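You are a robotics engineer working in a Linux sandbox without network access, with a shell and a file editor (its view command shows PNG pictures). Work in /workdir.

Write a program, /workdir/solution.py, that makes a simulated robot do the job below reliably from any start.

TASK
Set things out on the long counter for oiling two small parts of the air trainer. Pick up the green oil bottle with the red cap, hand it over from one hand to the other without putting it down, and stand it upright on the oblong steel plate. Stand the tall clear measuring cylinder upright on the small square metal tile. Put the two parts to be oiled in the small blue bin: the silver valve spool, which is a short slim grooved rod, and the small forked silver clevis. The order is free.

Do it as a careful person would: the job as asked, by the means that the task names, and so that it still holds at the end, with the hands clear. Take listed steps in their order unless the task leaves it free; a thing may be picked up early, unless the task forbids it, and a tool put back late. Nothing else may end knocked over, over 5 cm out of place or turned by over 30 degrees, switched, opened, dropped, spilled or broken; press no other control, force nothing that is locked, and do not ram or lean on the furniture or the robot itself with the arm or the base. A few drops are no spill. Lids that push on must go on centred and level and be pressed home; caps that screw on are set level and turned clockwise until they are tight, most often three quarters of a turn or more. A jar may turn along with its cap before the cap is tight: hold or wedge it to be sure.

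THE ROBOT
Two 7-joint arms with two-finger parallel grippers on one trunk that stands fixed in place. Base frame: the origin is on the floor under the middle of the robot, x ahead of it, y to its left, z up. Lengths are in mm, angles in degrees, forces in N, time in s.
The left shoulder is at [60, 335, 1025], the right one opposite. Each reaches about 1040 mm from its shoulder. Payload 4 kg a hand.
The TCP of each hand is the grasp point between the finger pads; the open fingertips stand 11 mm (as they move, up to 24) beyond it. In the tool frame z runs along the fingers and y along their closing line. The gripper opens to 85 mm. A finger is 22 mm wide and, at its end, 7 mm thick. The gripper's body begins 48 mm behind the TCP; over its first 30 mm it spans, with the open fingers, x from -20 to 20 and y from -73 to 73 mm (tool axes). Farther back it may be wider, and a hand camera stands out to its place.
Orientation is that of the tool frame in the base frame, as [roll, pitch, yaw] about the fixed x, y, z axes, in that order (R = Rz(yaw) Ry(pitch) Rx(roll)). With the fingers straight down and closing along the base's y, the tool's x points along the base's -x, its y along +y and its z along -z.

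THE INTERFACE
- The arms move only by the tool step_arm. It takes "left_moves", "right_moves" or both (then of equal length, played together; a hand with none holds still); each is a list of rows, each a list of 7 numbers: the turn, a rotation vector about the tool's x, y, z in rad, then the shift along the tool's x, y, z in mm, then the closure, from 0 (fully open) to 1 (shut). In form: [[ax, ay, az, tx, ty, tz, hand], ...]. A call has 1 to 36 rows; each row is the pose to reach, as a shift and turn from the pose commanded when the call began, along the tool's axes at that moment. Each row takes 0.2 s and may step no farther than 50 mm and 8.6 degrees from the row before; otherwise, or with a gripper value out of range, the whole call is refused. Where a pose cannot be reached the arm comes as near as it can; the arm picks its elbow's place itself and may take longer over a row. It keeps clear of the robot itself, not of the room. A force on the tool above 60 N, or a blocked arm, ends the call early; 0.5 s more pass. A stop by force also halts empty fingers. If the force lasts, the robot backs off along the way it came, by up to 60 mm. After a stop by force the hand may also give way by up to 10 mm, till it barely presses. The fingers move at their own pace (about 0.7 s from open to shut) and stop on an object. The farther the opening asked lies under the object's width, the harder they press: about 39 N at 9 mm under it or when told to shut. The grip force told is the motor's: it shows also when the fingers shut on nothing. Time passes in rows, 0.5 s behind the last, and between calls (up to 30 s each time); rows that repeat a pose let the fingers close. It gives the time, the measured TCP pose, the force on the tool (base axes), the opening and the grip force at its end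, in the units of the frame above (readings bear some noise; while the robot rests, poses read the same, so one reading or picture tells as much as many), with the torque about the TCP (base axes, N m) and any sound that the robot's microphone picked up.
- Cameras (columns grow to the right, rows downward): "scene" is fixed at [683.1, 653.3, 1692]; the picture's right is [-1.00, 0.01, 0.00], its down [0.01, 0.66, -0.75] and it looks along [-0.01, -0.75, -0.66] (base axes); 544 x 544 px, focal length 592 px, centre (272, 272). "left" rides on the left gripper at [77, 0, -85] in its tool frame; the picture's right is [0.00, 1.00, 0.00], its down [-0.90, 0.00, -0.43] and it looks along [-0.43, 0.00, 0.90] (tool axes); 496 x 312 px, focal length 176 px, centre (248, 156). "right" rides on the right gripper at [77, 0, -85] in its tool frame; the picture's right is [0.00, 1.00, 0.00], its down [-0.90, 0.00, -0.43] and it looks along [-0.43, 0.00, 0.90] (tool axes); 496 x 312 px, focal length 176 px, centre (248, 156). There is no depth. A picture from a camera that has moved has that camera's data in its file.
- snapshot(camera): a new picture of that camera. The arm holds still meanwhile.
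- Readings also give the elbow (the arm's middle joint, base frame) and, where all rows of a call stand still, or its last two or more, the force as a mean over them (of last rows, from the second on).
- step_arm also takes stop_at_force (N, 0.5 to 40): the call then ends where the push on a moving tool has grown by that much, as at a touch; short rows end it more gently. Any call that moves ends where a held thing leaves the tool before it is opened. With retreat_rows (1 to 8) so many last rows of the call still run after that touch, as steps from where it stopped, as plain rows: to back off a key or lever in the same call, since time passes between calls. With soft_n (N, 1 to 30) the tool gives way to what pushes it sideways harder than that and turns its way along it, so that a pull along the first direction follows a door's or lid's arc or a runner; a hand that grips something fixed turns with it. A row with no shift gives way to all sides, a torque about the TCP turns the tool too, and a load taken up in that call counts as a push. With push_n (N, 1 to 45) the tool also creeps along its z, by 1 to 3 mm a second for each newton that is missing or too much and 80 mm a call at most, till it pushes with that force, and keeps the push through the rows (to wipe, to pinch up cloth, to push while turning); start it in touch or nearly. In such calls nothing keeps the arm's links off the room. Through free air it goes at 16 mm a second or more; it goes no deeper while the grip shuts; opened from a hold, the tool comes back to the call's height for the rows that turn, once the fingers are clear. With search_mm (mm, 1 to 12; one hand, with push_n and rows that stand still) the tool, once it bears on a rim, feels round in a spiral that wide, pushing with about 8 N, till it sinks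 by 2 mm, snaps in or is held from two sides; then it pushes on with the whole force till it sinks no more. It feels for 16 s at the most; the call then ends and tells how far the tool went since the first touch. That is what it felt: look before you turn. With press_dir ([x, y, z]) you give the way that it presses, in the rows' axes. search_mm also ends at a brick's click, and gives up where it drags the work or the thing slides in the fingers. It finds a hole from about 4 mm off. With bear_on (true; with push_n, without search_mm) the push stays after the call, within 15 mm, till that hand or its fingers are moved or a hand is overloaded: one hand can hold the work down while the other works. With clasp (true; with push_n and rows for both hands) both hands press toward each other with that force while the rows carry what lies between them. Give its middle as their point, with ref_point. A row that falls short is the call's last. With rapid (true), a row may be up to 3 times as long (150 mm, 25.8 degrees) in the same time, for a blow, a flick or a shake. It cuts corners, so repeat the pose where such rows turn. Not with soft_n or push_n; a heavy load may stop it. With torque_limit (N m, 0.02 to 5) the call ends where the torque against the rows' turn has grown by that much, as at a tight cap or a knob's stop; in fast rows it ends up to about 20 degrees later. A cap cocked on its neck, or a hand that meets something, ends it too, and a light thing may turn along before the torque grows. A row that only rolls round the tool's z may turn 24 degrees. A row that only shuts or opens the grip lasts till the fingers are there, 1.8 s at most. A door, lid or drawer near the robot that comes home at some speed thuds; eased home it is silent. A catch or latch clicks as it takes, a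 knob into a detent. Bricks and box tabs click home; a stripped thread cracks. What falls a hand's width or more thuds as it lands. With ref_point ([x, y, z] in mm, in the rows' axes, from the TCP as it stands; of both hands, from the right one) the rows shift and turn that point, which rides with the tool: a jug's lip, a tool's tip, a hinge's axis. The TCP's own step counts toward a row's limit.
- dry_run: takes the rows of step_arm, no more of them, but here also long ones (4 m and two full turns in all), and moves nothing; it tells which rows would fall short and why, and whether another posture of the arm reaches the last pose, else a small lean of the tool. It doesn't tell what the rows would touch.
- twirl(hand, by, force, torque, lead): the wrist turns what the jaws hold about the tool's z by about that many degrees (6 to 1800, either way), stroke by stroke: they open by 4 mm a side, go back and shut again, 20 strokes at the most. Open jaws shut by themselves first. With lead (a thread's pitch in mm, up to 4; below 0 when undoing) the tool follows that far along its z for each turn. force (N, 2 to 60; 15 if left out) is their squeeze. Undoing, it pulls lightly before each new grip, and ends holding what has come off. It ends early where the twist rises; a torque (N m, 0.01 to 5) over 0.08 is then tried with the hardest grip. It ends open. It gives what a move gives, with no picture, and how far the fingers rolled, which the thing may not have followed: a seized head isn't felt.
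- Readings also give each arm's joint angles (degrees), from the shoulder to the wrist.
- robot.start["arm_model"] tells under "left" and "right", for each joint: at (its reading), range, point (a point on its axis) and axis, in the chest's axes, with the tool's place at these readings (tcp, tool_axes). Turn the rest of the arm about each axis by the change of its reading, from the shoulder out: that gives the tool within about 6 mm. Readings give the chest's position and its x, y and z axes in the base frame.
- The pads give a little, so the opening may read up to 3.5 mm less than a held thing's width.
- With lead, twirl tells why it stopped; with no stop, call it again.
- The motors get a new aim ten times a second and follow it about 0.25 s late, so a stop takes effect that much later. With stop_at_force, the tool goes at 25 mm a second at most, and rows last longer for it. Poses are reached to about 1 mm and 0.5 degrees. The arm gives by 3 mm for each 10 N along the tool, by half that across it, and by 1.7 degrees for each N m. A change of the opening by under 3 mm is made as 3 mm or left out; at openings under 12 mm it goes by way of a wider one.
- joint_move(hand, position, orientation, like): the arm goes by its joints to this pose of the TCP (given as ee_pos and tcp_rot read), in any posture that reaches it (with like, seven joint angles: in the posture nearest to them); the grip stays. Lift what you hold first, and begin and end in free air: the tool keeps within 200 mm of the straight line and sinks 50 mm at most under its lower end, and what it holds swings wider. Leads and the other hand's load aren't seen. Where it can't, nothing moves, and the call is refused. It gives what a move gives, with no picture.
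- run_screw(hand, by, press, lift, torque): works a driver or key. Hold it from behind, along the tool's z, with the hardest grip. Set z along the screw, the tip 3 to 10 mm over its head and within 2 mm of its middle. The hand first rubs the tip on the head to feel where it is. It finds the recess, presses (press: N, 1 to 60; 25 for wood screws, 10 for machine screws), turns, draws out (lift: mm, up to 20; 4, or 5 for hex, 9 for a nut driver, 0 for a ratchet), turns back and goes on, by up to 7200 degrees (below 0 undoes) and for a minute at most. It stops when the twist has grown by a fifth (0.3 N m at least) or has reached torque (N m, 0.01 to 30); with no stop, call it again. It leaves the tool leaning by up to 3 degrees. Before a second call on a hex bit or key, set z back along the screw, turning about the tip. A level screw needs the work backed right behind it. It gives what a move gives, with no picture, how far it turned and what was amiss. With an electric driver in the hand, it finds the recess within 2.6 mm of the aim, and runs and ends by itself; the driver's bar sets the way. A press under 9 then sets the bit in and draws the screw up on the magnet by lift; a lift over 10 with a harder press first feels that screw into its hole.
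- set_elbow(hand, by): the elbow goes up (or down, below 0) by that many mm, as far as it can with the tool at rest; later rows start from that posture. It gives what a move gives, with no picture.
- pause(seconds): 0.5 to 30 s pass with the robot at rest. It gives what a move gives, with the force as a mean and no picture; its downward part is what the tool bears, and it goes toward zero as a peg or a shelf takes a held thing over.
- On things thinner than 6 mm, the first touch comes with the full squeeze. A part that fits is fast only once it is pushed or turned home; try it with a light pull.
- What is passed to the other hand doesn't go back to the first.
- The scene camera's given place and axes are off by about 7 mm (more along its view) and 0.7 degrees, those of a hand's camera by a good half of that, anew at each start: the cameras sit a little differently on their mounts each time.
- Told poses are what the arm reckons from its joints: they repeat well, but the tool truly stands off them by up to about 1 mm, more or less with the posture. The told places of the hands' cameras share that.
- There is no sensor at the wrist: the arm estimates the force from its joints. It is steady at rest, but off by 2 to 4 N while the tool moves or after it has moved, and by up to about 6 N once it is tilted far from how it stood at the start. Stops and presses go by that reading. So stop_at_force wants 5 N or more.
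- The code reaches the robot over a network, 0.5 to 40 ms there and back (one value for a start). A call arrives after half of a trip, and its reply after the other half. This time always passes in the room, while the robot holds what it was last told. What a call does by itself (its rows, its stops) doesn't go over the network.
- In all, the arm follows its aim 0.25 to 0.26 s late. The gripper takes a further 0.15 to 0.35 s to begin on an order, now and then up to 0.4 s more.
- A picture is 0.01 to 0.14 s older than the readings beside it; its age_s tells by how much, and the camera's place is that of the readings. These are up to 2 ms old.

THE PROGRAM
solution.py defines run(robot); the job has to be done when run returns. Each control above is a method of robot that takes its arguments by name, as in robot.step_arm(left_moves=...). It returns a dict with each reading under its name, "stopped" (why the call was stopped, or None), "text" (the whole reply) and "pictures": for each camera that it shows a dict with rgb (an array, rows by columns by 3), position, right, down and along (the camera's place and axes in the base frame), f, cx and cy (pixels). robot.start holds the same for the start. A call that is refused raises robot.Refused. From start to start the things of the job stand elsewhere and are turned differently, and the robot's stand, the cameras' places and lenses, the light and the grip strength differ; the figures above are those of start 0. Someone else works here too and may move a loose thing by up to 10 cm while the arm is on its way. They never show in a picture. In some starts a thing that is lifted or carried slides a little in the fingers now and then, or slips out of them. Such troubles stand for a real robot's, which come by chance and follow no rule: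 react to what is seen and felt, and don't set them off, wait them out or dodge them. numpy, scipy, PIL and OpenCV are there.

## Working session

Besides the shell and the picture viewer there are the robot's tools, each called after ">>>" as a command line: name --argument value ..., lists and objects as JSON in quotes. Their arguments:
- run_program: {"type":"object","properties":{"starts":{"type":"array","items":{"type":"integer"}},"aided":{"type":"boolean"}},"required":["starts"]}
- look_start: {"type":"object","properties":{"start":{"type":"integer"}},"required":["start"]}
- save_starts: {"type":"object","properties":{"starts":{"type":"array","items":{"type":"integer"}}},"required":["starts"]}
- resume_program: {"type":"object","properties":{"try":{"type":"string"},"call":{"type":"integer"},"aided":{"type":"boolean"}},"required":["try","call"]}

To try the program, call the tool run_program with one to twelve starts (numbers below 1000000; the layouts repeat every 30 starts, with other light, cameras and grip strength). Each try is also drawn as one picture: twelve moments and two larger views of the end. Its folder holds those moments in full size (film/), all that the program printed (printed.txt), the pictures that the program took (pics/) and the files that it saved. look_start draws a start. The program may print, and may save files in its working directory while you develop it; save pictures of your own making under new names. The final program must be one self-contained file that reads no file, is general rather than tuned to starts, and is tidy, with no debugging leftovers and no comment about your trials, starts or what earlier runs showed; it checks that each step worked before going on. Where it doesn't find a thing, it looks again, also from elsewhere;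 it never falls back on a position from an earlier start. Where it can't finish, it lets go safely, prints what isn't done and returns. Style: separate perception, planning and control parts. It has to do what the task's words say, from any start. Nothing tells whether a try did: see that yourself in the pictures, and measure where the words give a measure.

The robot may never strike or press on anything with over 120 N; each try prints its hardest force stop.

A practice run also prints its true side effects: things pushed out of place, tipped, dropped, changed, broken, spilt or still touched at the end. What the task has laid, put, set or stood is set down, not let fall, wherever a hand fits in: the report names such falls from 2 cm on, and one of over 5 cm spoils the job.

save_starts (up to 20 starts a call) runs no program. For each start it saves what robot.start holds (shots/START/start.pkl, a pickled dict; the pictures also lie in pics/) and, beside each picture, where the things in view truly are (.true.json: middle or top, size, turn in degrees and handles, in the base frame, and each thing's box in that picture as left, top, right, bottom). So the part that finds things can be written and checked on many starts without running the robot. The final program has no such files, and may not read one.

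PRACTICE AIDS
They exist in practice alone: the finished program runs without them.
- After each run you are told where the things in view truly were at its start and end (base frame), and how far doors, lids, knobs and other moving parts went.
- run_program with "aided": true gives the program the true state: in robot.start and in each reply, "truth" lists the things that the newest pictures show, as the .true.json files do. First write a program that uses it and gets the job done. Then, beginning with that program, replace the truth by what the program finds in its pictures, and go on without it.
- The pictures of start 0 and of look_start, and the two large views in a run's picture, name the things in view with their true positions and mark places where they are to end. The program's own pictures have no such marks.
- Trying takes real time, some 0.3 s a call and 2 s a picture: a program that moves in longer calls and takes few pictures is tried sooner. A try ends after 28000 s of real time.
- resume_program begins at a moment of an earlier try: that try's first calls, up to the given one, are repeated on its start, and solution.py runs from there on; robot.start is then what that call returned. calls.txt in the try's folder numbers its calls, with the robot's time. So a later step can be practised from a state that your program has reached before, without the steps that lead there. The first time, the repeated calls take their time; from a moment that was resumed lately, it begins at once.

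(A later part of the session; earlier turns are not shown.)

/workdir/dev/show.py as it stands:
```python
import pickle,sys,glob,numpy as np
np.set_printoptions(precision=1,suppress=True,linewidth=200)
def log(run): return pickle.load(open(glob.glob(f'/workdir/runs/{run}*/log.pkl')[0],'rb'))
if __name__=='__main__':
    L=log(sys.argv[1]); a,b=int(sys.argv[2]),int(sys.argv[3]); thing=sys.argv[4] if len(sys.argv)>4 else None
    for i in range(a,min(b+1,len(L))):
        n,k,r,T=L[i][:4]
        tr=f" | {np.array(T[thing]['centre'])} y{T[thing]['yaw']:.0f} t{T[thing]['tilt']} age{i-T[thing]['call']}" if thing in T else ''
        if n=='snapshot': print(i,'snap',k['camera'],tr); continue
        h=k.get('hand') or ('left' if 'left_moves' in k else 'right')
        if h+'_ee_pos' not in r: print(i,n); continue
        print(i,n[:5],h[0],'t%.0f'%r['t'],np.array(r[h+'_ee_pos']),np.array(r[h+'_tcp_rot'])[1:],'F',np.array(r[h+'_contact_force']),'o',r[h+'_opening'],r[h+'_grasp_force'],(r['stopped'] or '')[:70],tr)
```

>>> run_program --starts '[3,4,5,6,7,8,9,10]' --aided true

```text
start 3: the program ran to its end; ended at 92 s after 63 calls; force stops 0; side effects: airoil is still touched; picture: runs/006_start3/film.png
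truly, at the start (base frame, mm): air tool oil can middle [494.0, -510.0, 985.0], turned 101.0 degrees; steel slide plate middle [736.0, -282.0, 906.0], turned -66.0 degrees; measuring cylinder middle [694.0, -413.0, 985.0], turned 49.0 degrees; polished metal tile middle [871.0, -58.0, 904.0], turned -85.0 degrees; valve spool middle [780.0, 189.0, 983.0], turned -90.0 degrees; bin blue top [592.0, 115.0, 903.0], turned 20.0 degrees; rod clevis middle [543.0, -280.0, 910.0], turned -36.0 degrees; parts bin middle [592.0, 115.0, 925.0], turned 20.0 degrees
truly, at the end (base frame, mm): air tool oil can middle [495.0, -511.0, 996.0], turned 100.0 degrees; steel slide plate middle [736.0, -282.0, 906.0], turned -66.0 degrees; measuring cylinder middle [870.0, -58.0, 994.0], turned 75.0 degrees; polished metal tile middle [871.0, -58.0, 904.0], turned -85.0 degrees; valve spool middle [780.0, 189.0, 983.0], turned -90.0 degrees; bin blue top [592.0, 115.0, 903.0], turned 20.0 degrees; rod clevis middle [543.0, -280.0, 910.0], turned -36.0 degrees; valve body middle [780.0, -611.0, 917.0], turned -90.0 degrees
truly, parts that move: counter reset button slides from 0 (shut) to 5 (open) mm: -0 at the start, -0 to -0 on the way, -0 at the end; relay box stop button slides from 0 (shut) to 5 (open) mm: -0 at the start, -0 to -0 on the way, -0 at the end; relay box start button slides from 0 (shut) to 5 (open) mm: -0 at the start, -0 to -0 on the way, -0 at the end
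a move was refused: it found no way there; nothing moved

start 4: the program ran to its end; ended at 54 s after 30 calls; force stops 0; side effects: airoil is still touched; picture: runs/006_start4/film.png
truly, at the start (base frame, mm): air tool oil can middle [563.0, -516.0, 985.0], turned 12.0 degrees; steel slide plate middle [765.0, -349.0, 906.0], turned 122.0 degrees; measuring cylinder middle [508.0, -18.0, 985.0], turned 150.0 degrees; polished metal tile middle [880.0, -7.0, 904.0], turned -112.0 degrees; valve spool middle [860.0, 320.0, 983.0], turned -90.0 degrees; bin blue top [639.0, 173.0, 903.0], turned 126.0 degrees; rod clevis middle [775.0, 77.0, 910.0], turned -100.0 degrees; parts bin middle [639.0, 173.0, 925.0], turned 126.0 degrees; counter reset button middle [703.0, 470.0, 1108.0], slid to -0.0 (shut 0.0, open 5.0); relay box stop button middle [703.0, 525.0, 1108.0], slid to -0.0 (shut 0.0, open 5.0)
truly, at the end (base frame, mm): air tool oil can middle [564.0, -516.0, 986.0], turned 12.0 degrees; steel slide plate middle [765.0, -349.0, 906.0], turned 122.0 degrees; measuring cylinder middle [508.0, -18.0, 985.0], turned 150.0 degrees; polished metal tile middle [880.0, -7.0, 904.0], turned -112.0 degrees; valve spool middle [860.0, 320.0, 983.0], turned -90.0 degrees; bin blue top [639.0, 173.0, 903.0], turned 126.0 degrees; rod clevis middle [775.0, 77.0, 910.0], turned -100.0 degrees; valve body middle [860.0, -480.0, 917.0], turned -90.0 degrees
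truly, parts that move: counter reset button slides from 0 (shut) to 5 (open) mm: -0 at the start, -0 to -0 on the way, -0 at the end; relay box stop button slides from 0 (shut) to 5 (open) mm: -0 at the start, -0 to -0 on the way, -0 at the end; relay box start button slides from 0 (shut) to 5 (open) mm: -0 at the start, -0 to -0 on the way, -0 at the end
  call 30 step_arm stopped in row 5 (left hand): the arm was blocked; the commanded pose is now the measured one
the left hand stopped in row 5 (left hand): the arm was blocked; the commanded pose is now the measured one

start 5: the program ran to its end; ended at 272 s after 198 calls; force stops 0; side effects: none; picture: runs/006_start5/film.png
truly, at the start (base frame, mm): air tool oil can middle [481.0, -211.0, 985.0], turned 128.0 degrees; steel slide plate middle [821.0, -142.0, 906.0], turned -23.0 degrees; measuring cylinder middle [640.0, -366.0, 985.0], turned 56.0 degrees; polished metal tile middle [832.0, 184.0, 904.0], turned -128.0 degrees; valve spool middle [832.0, 370.0, 983.0], turned -90.0 degrees; bin blue top [620.0, 130.0, 903.0], turned 175.0 degrees; rod clevis middle [463.0, 76.0, 910.0], turned -169.0 degrees; parts bin middle [620.0, 130.0, 925.0], turned 175.0 degrees
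truly, at the end (base frame, mm): air tool oil can middle [821.0, -142.0, 997.0], turned 80.0 degrees; steel slide plate middle [821.0, -142.0, 906.0], turned -23.0 degrees; measuring cylinder middle [842.0, 182.0, 994.0], turned 92.0 degrees; polished metal tile middle [832.0, 184.0, 904.0], turned -128.0 degrees; valve spool middle [609.0, 145.0, 911.0], turned -140.0 degrees; bin blue top [620.0, 130.0, 903.0], turned 175.0 degrees; rod clevis middle [619.0, 130.0, 913.0], turned 40.0 degrees
truly, parts that move: counter reset button slides from 0 (shut) to 5 (open) mm: -0 at the start, -0 to -0 on the way, -0 at the end; relay box stop button slides from 0 (shut) to 5 (open) mm: -0 at the start, -0 to -0 on the way, -0 at the end; relay box start button slides from 0 (shut) to 5 (open) mm: -0 at the start, -0 to -0 on the way, -0 at the end
  call 79 in hand cylinder [-22.1  -0.4  14.7] tilt 1 age 1
  call 84 in hand cylinder [-14.4   0.8  15.3] tilt 6 age 1
  call 108 step_arm stopped in row 4 (left hand): the held thing left the tool; the commanded pose is now the measured one
the clevis left the left hand
  call 128 joint_move stopped (left hand): the held thing left the tool; the commanded pose is now the measured one
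the clevis left the left hand
  call 157 in hand clevis [-0.7  0.8  5.2] tilt 3 age 1

start 6: the program ran to its end; ended at 218 s after 160 calls; force stops 0; side effects: none; picture: runs/006_start6/film.png
truly, at the start (base frame, mm): air tool oil can middle [545.0, -572.0, 985.0], turned -22.0 degrees; steel slide plate middle [701.0, -252.0, 906.0], turned 170.0 degrees; measuring cylinder middle [475.0, -455.0, 985.0], turned 160.0 degrees; polished metal tile middle [867.0, -40.0, 904.0], turned -99.0 degrees; valve spool middle [780.0, 217.0, 983.0], turned -90.0 degrees; bin blue top [499.0, -129.0, 903.0], turned 101.0 degrees; rod clevis middle [468.0, -8.0, 910.0], turned -74.0 degrees; parts bin middle [499.0, -129.0, 925.0], turned 101.0 degrees
truly, at the end (base frame, mm): air tool oil can middle [700.0, -253.0, 997.0], turned -10.0 degrees; steel slide plate middle [701.0, -252.0, 906.0], turned 170.0 degrees; measuring cylinder middle [870.0, -44.0, 994.0], turned -154.0 degrees; polished metal tile middle [867.0, -40.0, 904.0], turned -99.0 degrees; valve spool middle [480.0, -117.0, 911.0], turned -124.0 degrees; bin blue top [499.0, -129.0, 903.0], turned 101.0 degrees; rod clevis middle [499.0, -128.0, 913.0], turned 56.0 degrees
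truly, parts that move: counter reset button slides from 0 (shut) to 5 (open) mm: -0 at the start, -0 to -0 on the way, -0 at the end; relay box stop button slides from 0 (shut) to 5 (open) mm: -0 at the start, -0 to -0 on the way, -0 at the end; relay box start button slides from 0 (shut) to 5 (open) mm: -0 at the start, -0 to -0 on the way, -0 at the end; fourth cupboard right door turns from 0 (shut) to 100 (open) degrees: 0 at the start, 0 to 0 on the way, 0 at the end
  call 39 in hand cylinder [-18.5   0.9  15.6] tilt 2 age 1
  call 72 in hand clevis [-1.4  1.3  3.8] tilt 2 age 1

start 7: the program ran to its end; ended at 58 s after 32 calls; force stops 0; side effects: airoil is still touched; picture: runs/006_start7/film.png
truly, at the start (base frame, mm): air tool oil can middle [710.0, -389.0, 985.0], turned 22.0 degrees; steel slide plate middle [699.0, -172.0, 906.0], turned 85.0 degrees; measuring cylinder middle [452.0, -401.0, 985.0], turned 15.0 degrees; polished metal tile middle [599.0, -185.0, 904.0], turned -87.0 degrees; valve spool middle [670.0, 320.0, 983.0], turned -90.0 degrees; bin blue top [476.0, -3.0, 903.0], turned -99.0 degrees; rod clevis middle [563.0, 104.0, 910.0], turned 53.0 degrees; parts bin middle [476.0, -3.0, 925.0], turned -99.0 degrees; power supply box middle [666.0, 320.0, 937.0], turned -98.0 degrees
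truly, at the end (base frame, mm): air tool oil can middle [711.0, -389.0, 1124.0], turned 22.0 degrees; steel slide plate middle [699.0, -172.0, 906.0], turned 85.0 degrees; measuring cylinder middle [452.0, -401.0, 985.0], turned 15.0 degrees; polished metal tile middle [599.0, -185.0, 904.0], turned -87.0 degrees; valve spool middle [670.0, 320.0, 983.0], turned -90.0 degrees; bin blue top [476.0, -3.0, 903.0], turned -99.0 degrees; rod clevis middle [563.0, 104.0, 910.0], turned 53.0 degrees; valve body middle [670.0, -480.0, 917.0], turned -90.0 degrees; counter reset button middle [703.0, 470.0, 1108.0], slid to -0.0 (shut 0.0, open 5.0); relay box stop button middle [703.0, 525.0, 1108.0], slid to -0.0 (shut 0.0, open 5.0); relay box start button middle [703.0, 580.0, 1108.0], slid to -0.0 (shut 0.0, open 5.0); power supply box middle [666.0, 320.0, 937.0], turned -98.0 degrees
truly, parts that move: counter reset button slides from 0 (shut) to 5 (open) mm: -0 at the start, -0 to -0 on the way, -0 at the end; relay box stop button slides from 0 (shut) to 5 (open) mm: -0 at the start, -0 to -0 on the way, -0 at the end; relay box start button slides from 0 (shut) to 5 (open) mm: -0 at the start, -0 to -0 on the way, -0 at the end
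a move was refused: it found no way there; nothing moved

start 8: the program ran to its end; ended at 267 s after 198 calls; force stops 0; side effects: none; picture: runs/006_start8/film.png
truly, at the start (base frame, mm): air tool oil can middle [516.0, -622.0, 985.0], turned 129.0 degrees; steel slide plate middle [829.0, -177.0, 906.0], turned -115.0 degrees; measuring cylinder middle [720.0, -420.0, 985.0], turned 112.0 degrees; polished metal tile middle [685.0, -150.0, 904.0], turned 104.0 degrees; valve spool middle [830.0, 203.0, 983.0], turned -90.0 degrees; bin blue top [536.0, -64.0, 903.0], turned 87.0 degrees; rod clevis middle [758.0, -35.0, 910.0], turned -57.0 degrees; parts bin middle [536.0, -64.0, 925.0], turned 87.0 degrees
truly, at the end (base frame, mm): air tool oil can middle [829.0, -175.0, 997.0], turned -54.0 degrees; steel slide plate middle [829.0, -177.0, 906.0], turned -115.0 degrees; measuring cylinder middle [684.0, -150.0, 994.0], turned 136.0 degrees; polished metal tile middle [685.0, -150.0, 904.0], turned 104.0 degrees; valve spool middle [527.0, -54.0, 911.0], turned -138.0 degrees; bin blue top [536.0, -64.0, 903.0], turned 87.0 degrees; rod clevis middle [543.0, -71.0, 913.0], turned -138.0 degrees
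truly, parts that move: counter reset button slides from 0 (shut) to 5 (open) mm: -0 at the start, -0 to -0 on the way, -0 at the end; relay box stop button slides from 0 (shut) to 5 (open) mm: -0 at the start, -0 to -0 on the way, -0 at the end
  call 48 in hand bottle [-0.7  1.3  3.4] tilt 2 age 1
  call 138 step_arm stopped in row 5 (left hand): the held thing left the tool; the commanded pose is now the measured one
the spool left the left hand
  call 158 joint_move stopped (left hand): the held thing left the tool; the commanded pose is now the measured one
the spool left the left hand

start 9: the program ran to its end; ended at 196 s after 138 calls; force stops 0; side effects: none; picture: runs/006_start9/film.png
truly, at the start (base frame, mm): air tool oil can middle [633.0, -407.0, 985.0], turned 45.0 degrees; steel slide plate middle [897.0, -154.0, 906.0], turned 149.0 degrees; measuring cylinder middle [503.0, -158.0, 985.0], turned 126.0 degrees; polished metal tile middle [636.0, -3.0, 904.0], turned -132.0 degrees; valve spool middle [707.0, 320.0, 983.0], turned -90.0 degrees; bin blue top [572.0, 153.0, 903.0], turned -96.0 degrees; rod clevis middle [540.0, -27.0, 910.0], turned 20.0 degrees; parts bin middle [572.0, 153.0, 925.0], turned -96.0 degrees
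truly, at the end (base frame, mm): air tool oil can middle [894.0, -156.0, 997.0], turned -67.0 degrees; steel slide plate middle [897.0, -154.0, 906.0], turned 149.0 degrees; measuring cylinder middle [635.0, -3.0, 994.0], turned 144.0 degrees; polished metal tile middle [636.0, -3.0, 904.0], turned -132.0 degrees; valve spool middle [707.0, 320.0, 983.0], turned -90.0 degrees; bin blue top [572.0, 153.0, 903.0], turned -96.0 degrees; rod clevis middle [572.0, 153.0, 913.0], turned 39.0 degrees; relay box stop button middle [703.0, 525.0, 1108.0], slid to -0.0 (shut 0.0, open 5.0); relay box start button middle [703.0, 580.0, 1108.0], slid to -0.0 (shut 0.0, open 5.0); parts bin middle [572.0, 153.0, 925.0], turned -96.0 degrees
truly, parts that move: relay box stop button slides from 0 (shut) to 5 (open) mm: -0 at the start, -0 to -0 on the way, -0 at the end; relay box start button slides from 0 (shut) to 5 (open) mm: -0 at the start, -0 to -0 on the way, -0 at the end; fourth cupboard left door turns from 0 (shut) to 100 (open) degrees: 0 at the start, 0 to 0 on the way, 0 at the end; counter reset button slides from 0 (shut) to 5 (open) mm: -0 at the start, -0 to -0 on the way, -0 at the end
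  call 99 in hand bottle [-25.4   0.9  21.2] tilt 3 age 1
no way to move the spool
no way to move the spool
no way to move the spool
no way to move the spool
no way to move the spool

start 10: the program ran to its end; ended at 98 s after 58 calls; force stops 0; side effects: slide plate was pushed out of place; airoil is still touched; picture: runs/006_start10/film.png
truly, at the start (base frame, mm): air tool oil can middle [794.0, -535.0, 985.0], turned -152.0 degrees; steel slide plate middle [833.0, -169.0, 906.0], turned 12.0 degrees; measuring cylinder middle [552.0, -162.0, 985.0], turned 170.0 degrees; polished metal tile middle [696.0, -79.0, 904.0], turned -93.0 degrees; valve spool middle [880.0, 270.0, 983.0], turned -90.0 degrees; bin blue top [584.0, 86.0, 903.0], turned 157.0 degrees; rod clevis middle [707.0, -318.0, 910.0], turned -28.0 degrees; parts bin middle [584.0, 86.0, 925.0], turned 157.0 degrees
truly, at the end (base frame, mm): air tool oil can middle [840.0, -220.0, 998.0], turned -59.0 degrees; steel slide plate middle [840.0, -221.0, 906.0], turned 12.0 degrees; measuring cylinder middle [552.0, -162.0, 985.0], turned 170.0 degrees; polished metal tile middle [696.0, -79.0, 904.0], turned -93.0 degrees; valve spool middle [880.0, 270.0, 983.0], turned -90.0 degrees; bin blue top [584.0, 86.0, 903.0], turned 157.0 degrees; rod clevis middle [707.0, -318.0, 910.0], turned -28.0 degrees; valve body middle [880.0, -530.0, 917.0], turned -90.0 degrees; parts bin middle [584.0, 86.0, 925.0], turned 157.0 degrees
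truly, parts that move: relay box stop button slides from 0 (shut) to 5 (open) mm: -0 at the start, -0 to -0 on the way, -0 at the end; counter reset button slides from 0 (shut) to 5 (open) mm: -0 at the start, -0 to -0 on the way, -0 at the end; relay box start button slides from 0 (shut) to 5 (open) mm: -0 at the start, -0 to -0 on the way, -0 at the end; relay box power switch turns from 0 (shut) to 90 (open) degrees: 0 at the start, 0 to 0 on the way, 0 at the end
  call 52 in hand bottle [-78.9   0.1   9.4] tilt 1 age 1
  call 57 in hand bottle [-6.8  0.9  3.3] tilt 1 age 1
  call 58 step_arm stopped in row 6 (left hand): the arm was blocked; the commanded pose is now the measured one
the left hand stopped in row 6 (left hand): the arm was blocked; the commanded pose is now the measured one
```

```bash
cd /workdir/dev; echo S3; python3 show.py 006_start3 59 63 bottle | grep -v snap; tail -2 ../runs/006_start3/calls.txt; echo S4; python3 show.py 006_start4 28 30 bottle | grep -v snap; echo S7; python3 show.py 006_start7 29 33 bottle | grep -v snap; echo S10;  python3 show.py 006_start10 30 58 bottle | grep -v snap; python3 - <<'E'
from show import log
for r,idx in (('006_start3',[-1]),('006_start4',[-2,-1]),('006_start7',[-2,-1]),('006_start10',[-1])):
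    L=log(r)
    for i in idx:
        x=L[i][2]; print(r,x['left_joint angles'],x['right_joint angles'],[v for k,v in x.items() if 'reach' in k])
L=log('006_start10')
print([(i,e[3]['plate']['centre']) for i,e in enumerate(L) if i and e[3]['plate']['centre']!=L[i-1][3]['plate']['centre']])
E
```

```text
S3
59 step_ l t87 [ 492.2 -508.1 1010.4] [-68.  -62.5] F [ 2.8 -0.2  2.2] o 72.3 0.0   | [ 494. -510.  985.] y101 t0 age0
60 step_ l t89 [ 492.4 -507.7 1010.6] [-68.  -62.6] F [3.1 0.8 2.4] o 67.5 41.2   | [ 494. -510.  985.] y101 t0 age0
61 step_ l t90 [ 493.4 -509.2 1020.9] [-67.  -62.7] F [ 3.4 -0.5 -3.9] o 67.5 41.2   | [ 494. -511.  995.] y100 t1 age0
62 step_ r t91 [ 350.2 -500.  1230.4] [-35.1   9.8] F [ 0.8 -0.6  0. ] o 83.8 0.0   | [ 495. -511.  996.] y100 t1 age0
61 90.2 s step_arm
62 91.4 s step_arm
S4
28 step_ l t50 [ 561.9 -513.5 1009.1] [-68.1 -59.6] F [-1.4 -1.4 -3.1] o 72.4 0.1   | [ 563. -516.  985.] y12 t0 age0
29 step_ l t52 [ 561.5 -513.6 1009.2] [-68.1 -59.7] F [-2.4 -2.  -2.8] o 67.2 42.8   | [ 563. -516.  985.] y12 t0 age0
30 step_ l t54 [ 562.7 -514.5 1010.2] [-66.6 -59. ] F [-2.2  0.8 -5.3] o 67.2 42.7 stopped in row 5 (left hand): the arm was blocked; the commanded pose   | [ 564. -516.  986.] y12 t2 age0
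S7
29 step_ r t54 [ 707.8 -387.6 1010.1] [-67.9 -28.1] F [-1.8 -1.5  3. ] o 67.3 33.7   | [ 710. -389.  985.] y22 t0 age0
30 step_ r t56 [ 708.7 -388.4 1037.8] [-67.9 -26.7] F [-1.  -1.4 -3.5] o 67.3 33.2   | [ 711. -390. 1013.] y22 t1 age0
31 joint r t58 [ 708.5 -387.7 1148.8] [-67.9 -27.9] F [ 0.4 -2.3 -4.3] o 67.3 34.0   | [ 711. -389. 1124.] y22 t0 age0
S10
30 step_ r t56 [ 792.1 -534.5 1037.7] [-68.1 -15.1] F [ 2.8  2.3 -6.6] o 66.4 43.8   | [ 794. -534. 1013.] y-151 t0 age0
31 joint r t59 [ 741.2 -321.  1064.7] [-42.2  14. ] F [ 1.2 -1.4 -5. ] o 66.4 43.1   | [ 733. -322. 1042.] y-119 t26 age0
32 joint r t64 [ 659.    -1.6 1100.2] [-68.1  64.7] F [ 1.2  0.2 -3.9] o 66.4 43.0   | [ 660.    2. 1072.] y-70 t2 age0
33 joint l t69 [ 409.5  159.  1178.7] [-70. -26.] F [ 1.   0.  -2.8] o 85.1 0.0   | [ 660.    1. 1072.] y-70 t2 age0
34 joint l t73 [ 607.3   62.5 1068.6] [-70.  -49.7] F [-0.7  0.1 -2.7] o 85.1 0.0   | [ 660.    1. 1072.] y-70 t2 age0
38 step_ l t75 [ 625.8   41.8 1056.2] [-70.1 -50.4] F [-1.4  0.9 -3.3] o 85.1 0.1   | [ 660.    1. 1072.] y-70 t2 age0
39 step_ l t77 [ 658.3    2.8 1036.4] [-70.  -50.5] F [-2.2 -1.  -1.7] o 85.1 0.1   | [ 660.    1. 1072.] y-70 t2 age0
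40 step_ l t78 [ 658.5    2.7 1037.5] [-70. -50.] F [-1.2 -0.9 -0.9] o 72.5 0.1   | [ 660.    1. 1072.] y-70 t2 age0
41 step_ l t80 [ 658.6    2.8 1037.6] [-70.  -50.3] F [-1.   0.6 -2. ] o 67.2 44.8   | [ 660.    1. 1072.] y-70 t2 age0
42 step_ r t82 [ 659.3   -2.1 1099.8] [-68.   64.6] F [1.9 1.1 1.7] o 84.8 0.0   | [ 660.    1. 1070.] y-70 t2 age0
43 step_ r t84 [ 625.8  -73.7 1132.2] [-68.   64.7] F [ 3.3  2.8 -1.1] o 84.8 0.1   | [ 660.    1. 1070.] y-70 t2 age0
44 joint r t87 [ 349.5 -499.9 1230.6] [-35.3   9.8] F [ 2.7 -0.1 -1.6] o 84.8 0.0   | [ 660.    1. 1070.] y-70 t1 age0
48 joint l t91 [ 837.5 -157.8 1029.7] [-70.7 -35.4] F [-1.2 14.2 22.5] o 67.2 44.1   | [ 825. -149.  986.] y-59 t1 age0
52 joint l t92 [ 778.4 -172.8 1061.1] [-69.8 -34.9] F [-1.6 -1.3 -9.5] o 66.1 45.1   | [ 766. -165. 1013.] y-58 t1 age0
53 joint l t94 [ 853.2 -224.  1059.9] [-69.6 -34.8] F [-0.8  0.1 -6.6] o 66.1 44.6   | [ 840. -216. 1013.] y-58 t1 age0
57 joint l t95 [ 854.1 -229.6 1045.2] [-68.3 -35.6] F [-1.7  1.4 -6.3] o 66.1 45.0   | [ 840. -220.  998.] y-59 t2 age0
58 step_ l t98 [ 853.6 -229.2 1045.1] [-68.8 -34.9] F [-0.5 -0.2 -5.8] o 66.1 45.0 stopped in row 6 (left hand): the arm was blocked; the commanded pose   | [ 840. -220.  998.] y-59 t2 age0
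006_start3 [62.0, 59.1, -1.2, 49.2, 0.1, 4.6, 0.9] [-59.5, -11.1, 0.8, 92.8, -32.6, 85.5, 68.9] []
006_start4 [60.0, 66.8, 3.5, 35.3, -10.7, 10.0, 7.9] [-58.4, -10.9, 1.4, 92.5, -32.3, 85.5, 68.6] []
006_start4 [60.1, 67.4, 4.4, 32.2, -10.6, 14.0, 6.8] [-58.4, -10.9, 1.4, 92.5, -32.3, 85.5, 68.6] []
006_start7 [-38.9, -20.5, -1.0, 98.6, -27.9, 80.2, 52.4] [12.8, 28.2, 3.0, 111.8, -60.9, -39.7, 36.7] []
006_start7 [-38.9, -20.5, -1.0, 98.6, -27.9, 80.2, 52.4] [11.8, 18.0, 1.4, 102.5, -85.8, -34.8, 67.8] []
006_start10 [34.7, 62.7, -1.0, 38.5, 0.2, 10.0, 0.5] [-59.3, -10.9, 1.1, 92.8, -32.8, 85.7, 69.1] []
[(48, [840.0, -215.0, 906.0]), (52, [840.0, -221.0, 906.0])]
```

```bash
cd /workdir/dev; echo S5; python3 show.py 006_start5 70 90 cylinder | grep -v snap;  python3 show.py 006_start5 106 129 clevis | grep -v snap; echo S8; python3 show.py 006_start8 136 159 spool | grep -v snap; echo S9; python3 show.py 006_start9 89 99 bottle | grep -v snap
```

```text
S5
72 step_ l t122 [ 638.8 -364.8 1027.7] [-57.7 -50. ] F [-2.2  4.   0.2] o 85.3 0.1   | [ 640. -366.  985.] y56 t0 age0
73 step_ l t123 [ 638.6 -364.4 1028.5] [-57.7 -50. ] F [-0.5  3.7 -0.9] o 54.3 0.2   | [ 640. -366.  985.] y56 t0 age0
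74 step_ l t125 [ 638.5 -364.4 1028.6] [-57.7 -50. ] F [-0.5  3.9 -0.9] o 49.9 26.1   | [ 640. -366.  985.] y56 t0 age0
75 step_ l t126 [ 639.  -364.1 1055.5] [-58.  -50.2] F [ 0.7  3.7 -2.6] o 49.9 25.4   | [ 641. -366.  986.] y52 t1 age0
79 joint l t129 [ 714.7  -52.9 1127.5] [-58.1 -30.4] F [ 1.1  4.4 -1.7] o 50.4 26.1   | [ 722.  -57. 1038.] y73 t6 age0
80 joint l t130 [ 829.3  185.1 1090.8] [-57.9 -10.9] F [ 0.2  1.6 -1. ] o 50.4 25.3   | [ 837.  183. 1001.] y92 t6 age0
84 joint l t131 [ 823.8  186.3 1111.4] [-57.9 -10.4] F [ 0.8  2.7 -1. ] o 50.4 25.9   | [ 831.  184. 1022.] y92 t6 age0
88 step_ l t132 [ 824.7  185.8 1105.3] [-57.9 -10.8] F [ 0.   2.4 -1.2] o 50.4 25.6   | [ 832.  184. 1016.] y92 t6 age0
89 step_ l t134 [ 825.1  187.  1092. ] [-58.2 -10.7] F [ 0.1  2.1 -0.8] o 50.4 25.2   | [ 833.  185. 1003.] y92 t6 age0
90 step_ l t137 [ 824.7  185.9 1085.1] [-58.3 -10.7] F [0.6 2.8 1.4] o 50.4 25.6 stopped in row 14 (left hand): the force on the tool changed by as muc  | [833. 184. 996.] y92 t6 age0
106 step_ l t153 [463.5  76.1 927.3] [ 0.1 10.8] F [-1.1  0.4  0.3] o 24.4 0.0   | [463.  76. 910.] y-169 t0 age0
107 step_ l t154 [463.5  76.1 927.4] [ 0.2 10.8] F [-1.2  0.5  0.6] o 20.0 25.6   | [463.  76. 910.] y-169 t0 age0
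108 step_ l t156 [462.6  75.8 954.7] [-0.3 11.1] F [-0.8  0.8 -0.5] o 9.1 0.2 stopped in row 4 (left hand): the held thing left the tool; the comman  | [462.  76. 910.] y-168 t0 age0
112 step_ l t158 [462.6  75.8 954.4] [-0.2 11.2] F [-0.8  0.7 -0.5] o 44.5 0.0   | [462.  76. 910.] y-168 t0 age0
113 joint l t168 [ 462.3   76.2 1012.1] [   0. -168.] F [-1.4  0.6  0.1] o 44.5 0.1   | [462.  76. 910.] y-168 t0 age0
117 step_ l t170 [461.7  75.8 960.8] [  -0.1 -167.9] F [-1.3  0.8  1.6] o 44.5 0.0   | [462.  76. 910.] y-168 t0 age0
121 step_ l t172 [462.1  76.3 927. ] [  -0.1 -167.9] F [-1.6  0.7  0.4] o 44.5 0.1   | [462.  76. 910.] y-168 t0 age0
122 step_ l t173 [462.1  76.1 927.9] [  -0.1 -167.9] F [-1.6  0.3  0.4] o 25.2 0.0   | [462.  76. 910.] y-168 t0 age0
123 step_ l t175 [462.2  76.  927.4] [  -0.1 -167.9] F [-2.  -0.5  1.4] o 20.0 25.4   | [462.  76. 910.] y-168 t0 age0
124 step_ l t176 [461.9  75.8 955.3] [   0. -168.] F [-1.8  0.5 -1.9] o 20.0 25.6   | [462.  76. 938.] y-168 t0 age0
128 joint l t179 [481.7  76.7 971.3] [   0.2 -147.3] F [-0.6  0.1  0.4] o 8.3 0.1 stopped (left hand): the held thing left the tool; the commanded pose   | [468.  67. 910.] y-116 t0 age0
S8
136 step_ l t202 [825.7 202.9 995.9] [-47.7  -0.1] F [-3.4 -0.6  0.7] o 74.7 0.1   | [830. 203. 983.] y-90 t0 age0
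137 step_ l t204 [825.6 202.9 996.1] [-47.7  -0.1] F [-3.3 -0.7  1.3] o 69.9 42.0   | [830. 202. 983.] y-90 t0 age0
138 step_ l t206 [ 825.7  203.4 1024.6] [-48.    0.2] F [-2.3 -2.1  0.2] o 58.8 0.0 stopped in row 5 (left hand): the held thing left the tool; the comman  | [832. 202. 983.] y-89 t0 age0
142 step_ l t208 [ 825.8  203.5 1024.7] [-48.    0.2] F [-2.3 -2.2  0.3] o 84.7 0.0   | [832. 202. 983.] y-89 t0 age0
143 joint l t210 [ 763.9  200.8 1052.6] [-48.    1.3] F [-1.2 -2.2  0.2] o 84.7 0.0   | [832. 202. 983.] y-89 t0 age0
147 step_ l t212 [ 802.8  201.9 1019.4] [-48.1   0.8] F [-2.2 -1.9  1.9] o 84.7 0.1   | [832. 202. 983.] y-89 t0 age0
151 step_ l t213 [828.2 201.8 996.8] [-47.8   0.9] F [-2.5 -1.6  0. ] o 84.7 0.1   | [832. 202. 983.] y-89 t0 age0
152 step_ l t215 [827.  201.3 996.9] [-47.8   0.9] F [-3.  -1.5  1. ] o 74.7 0.0   | [832. 202. 983.] y-89 t0 age0
153 step_ l t216 [826.9 201.5 997.1] [-47.8   0.9] F [-3.5 -1.2  2.1] o 69.9 41.9   | [832. 201. 983.] y-90 t0 age0
154 step_ l t218 [ 828.2  202.1 1024. ] [-47.8   1. ] F [-2.2 -1.6 -1.6] o 69.9 42.2   | [ 833.  202. 1010.] y-90 t0 age0
158 joint l t220 [ 719.2   76.3 1044.9] [-25.1 -15.9] F [-0.5 -1.9  0.5] o 58.8 0.1 stopped (left hand): the held thing left the tool; the commanded pose   | [722.  84. 909.] y-104 t23 age0
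S9
89 step_ l t134 [ 631.3 -405.8 1010.1] [-67.9 -52.3] F [-3.4 -0.8  1. ] o 84.0 0.0   | [ 633. -407.  985.] y45 t0 age0
90 step_ l t135 [ 631.4 -405.7 1010.1] [-67.9 -52.3] F [-3.4 -0.8  0.8] o 72.0 0.1   | [ 633. -407.  985.] y45 t0 age0
91 step_ l t137 [ 631.4 -405.6 1010.2] [-67.9 -52.2] F [-3.2 -0.6  0.9] o 67.6 33.9   | [ 633. -407.  985.] y45 t0 age0
92 step_ l t138 [ 632.  -405.5 1041.7] [-68.5 -52.3] F [-2.5 -2.1  1.5] o 68.1 33.8   | [ 638. -412.  985.] y29 t0 age0
93 joint l t142 [ 542.5  -56.6 1142. ] [-40.2 -62.5] F [-0.8  1.2 -7. ] o 68.1 33.7   | [ 535.  -42. 1086.] y19 t25 age0
94 joint l t146 [ 500.3    2.5 1099.2] [-67.9 -80.2] F [-2.3 -2.3 -4.7] o 68.1 33.6   | [ 502.  -10. 1043.] y1 t3 age0
95 joint r t151 [ 485.8  -80.6 1069.1] [-69.8  80. ] F [-1.   1.1  0.6] o 85.1 0.1   | [ 501.  -10. 1043.] y1 t3 age0
99 step_ r t152 [ 491.2  -62.7 1026.5] [-69.9  79.9] F [-0.5  0.3  0.9] o 85.1 0.0   | [ 501.  -10. 1043.] y1 t3 age0
```

```bash
cd /workdir/dev; ls -la . parts; cat parts/00_head.py; cat build.py
```

```text
.:
total 4916
drwxr-xr-x 3 agent agent    4096 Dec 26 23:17 .
drwxr-xr-x 7 agent agent    4096 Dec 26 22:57 ..
-rw-r--r-- 1 agent agent   41799 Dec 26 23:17 _sol.py
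-rw-r--r-- 1 agent agent    1463 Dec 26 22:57 base.py
-rw-r--r-- 1 agent agent     445 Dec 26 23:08 build.py
-rw-r--r-- 1 agent agent    2870 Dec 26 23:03 k2.py
-rw-r--r-- 1 agent agent    1277 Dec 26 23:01 kin.py
-rw-r--r-- 1 agent agent    2851 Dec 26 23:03 kin2.py
-rw-r--r-- 1 agent agent  890022 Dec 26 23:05 m0.png
-rw-r--r-- 1 agent agent 4039622 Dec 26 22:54 m1.png
-rw-r--r-- 1 agent agent     604 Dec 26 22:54 montage.py
-rw-r--r-- 1 agent agent     558 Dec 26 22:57 ortho.py
drwxr-xr-x 2 agent agent    4096 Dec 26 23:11 parts
-rw-r--r-- 1 agent agent     917 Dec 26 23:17 show.py
-rw-r--r-- 1 agent agent     976 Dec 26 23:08 t_plan.py
-rw-r--r-- 1 agent agent     973 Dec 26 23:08 truth.py

parts:
total 56
drwxr-xr-x 2 agent agent  4096 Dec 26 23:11 .
drwxr-xr-x 3 agent agent  4096 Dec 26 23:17 ..
-rw-r--r-- 1 agent agent  3316 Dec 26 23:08 00_head.py
-rw-r--r-- 1 agent agent 25553 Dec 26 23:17 20_planning.py
-rw-r--r-- 1 agent agent 11279 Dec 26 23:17 30_control.py
-rw-r--r-- 1 agent agent  2051 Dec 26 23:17 90_truth.py
"""Sets out the oil bottle, the measuring cylinder, the valve spool and the clevis.

Lengths are in mm and angles in degrees, in the base frame. A hand's pose is
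[x, y, z, heading, pitch]: the fingers point along the heading, pitched below
the horizontal, and their closing line is level.
"""

from dataclasses import dataclass, field, replace
from itertools import permutations, product

import cv2
import numpy as np
from scipy.optimize import least_squares
from scipy.sparse.csgraph import dijkstra
from scipy.spatial.transform import Rotation

# --------------------------------------------------------------------------
# The things and the robot
# --------------------------------------------------------------------------

COUNTER = 900.0
BIN_FLOOR = 3.0
BIN_INSIDE = 52.5
FULL_OPENING = 85.0
HANDS = ("left", "right")
OTHER = {"left": "right", "right": "left"}
UP = np.array([0.0, 0.0, 1.0])

SIZES = {
    "bottle": (67, 67, 170),
    "cylinder": (50, 50, 170),
    "clevis": (51, 20, 20),
    "spool": (70, 16, 16),
    "plate": (140, 70, 12),
    "tile": (64, 64, 9),
    "bin": (120, 120, 50),
    "supply": (126, 80, 75),
    "valve": (52, 36, 36),
}
PROFILES = {  # (height, radius) of the two upright vessels
    "bottle": ((0, 33.3), (135, 33.3), (152, 14), (170, 14)),
    "cylinder": ((0, 22.7), (170, 25)),
}
GOALS = {"bottle": "plate", "cylinder": "tile", "clevis": "bin", "spool": "bin"}


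def level(heading):
    """The horizontal unit vector of a heading."""
    h = np.radians(heading)
    return np.stack([np.cos(h), np.sin(h), np.zeros_like(h)], -1)


def heading_of(vector):
    return np.degrees(np.arctan2(vector[..., 1], vector[..., 0]))


def wrap(angle, period=360.0):
    return (angle + period / 2) % period - period / 2


def length(vectors):
    return np.linalg.norm(vectors, axis=-1)


def unit(vectors):
    return vectors / np.maximum(length(vectors), 1e-9)[..., None]


def turn_about(axis, degrees):
    k = np.cross(np.eye(3), axis)
    angle = np.radians(degrees)[..., None, None]
    return np.eye(3) + np.sin(angle) * k + (1 - np.cos(angle)) * (k @ k)


def tool_axes(heading, pitch):
    """The tool's axes as columns, with the camera on the upper side."""
    p = np.radians(pitch)[..., None]
    x = level(heading) * np.sin(p) + UP * np.cos(p)
    z = level(heading) * np.cos(p) - UP * np.sin(p)
    return np.stack([x, np.cross(z, x), z], -1)


def radius_at(name, height):
    return np.interp(height, *zip(*PROFILES[name]))


@dataclass
class Thing:
    """A thing by its middle. A lying vessel's top points along its yaw."""

    name: str
    centre: np.ndarray
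    yaw: float = 0.0
    lying: bool = False

    @property
    def size(self):
        size = SIZES[self.name]
        return np.array(size[::-1] if self.lying else size, float)

    @property
    def foot(self):
        return self.centre[2] - self.size[2] / 2

    @property
    def top(self):
        return self.centre[2] + self.size[2] / 2

    @property
    def standing(self):
        return self.name in PROFILES and not self.lying


def resting(name, place, surface, yaw=0.0, lying=False):
    """The thing at a place on a surface of the given height."""
    height = SIZES[name][0 if lying else 2]
    return Thing(name, np.array([place[0], place[1], surface + height / 2]), yaw, lying)


import sys,glob
def source(extra=()):
    fs=sorted(glob.glob('/workdir/dev/parts/[0-8]*.py'))+['/workdir/dev/parts/'+e for e in extra]
    return ''.join(open(f).read() for f in fs).rstrip('\n')+'\n'
def module(extra=()):
    import types
    open('/workdir/dev/_sol.py','w').write(source(extra))
    import importlib,_sol; return importlib.reload(_sol)
if __name__=='__main__':
    open('/workdir/solution.py','w').write(source(sys.argv[1:]))
```

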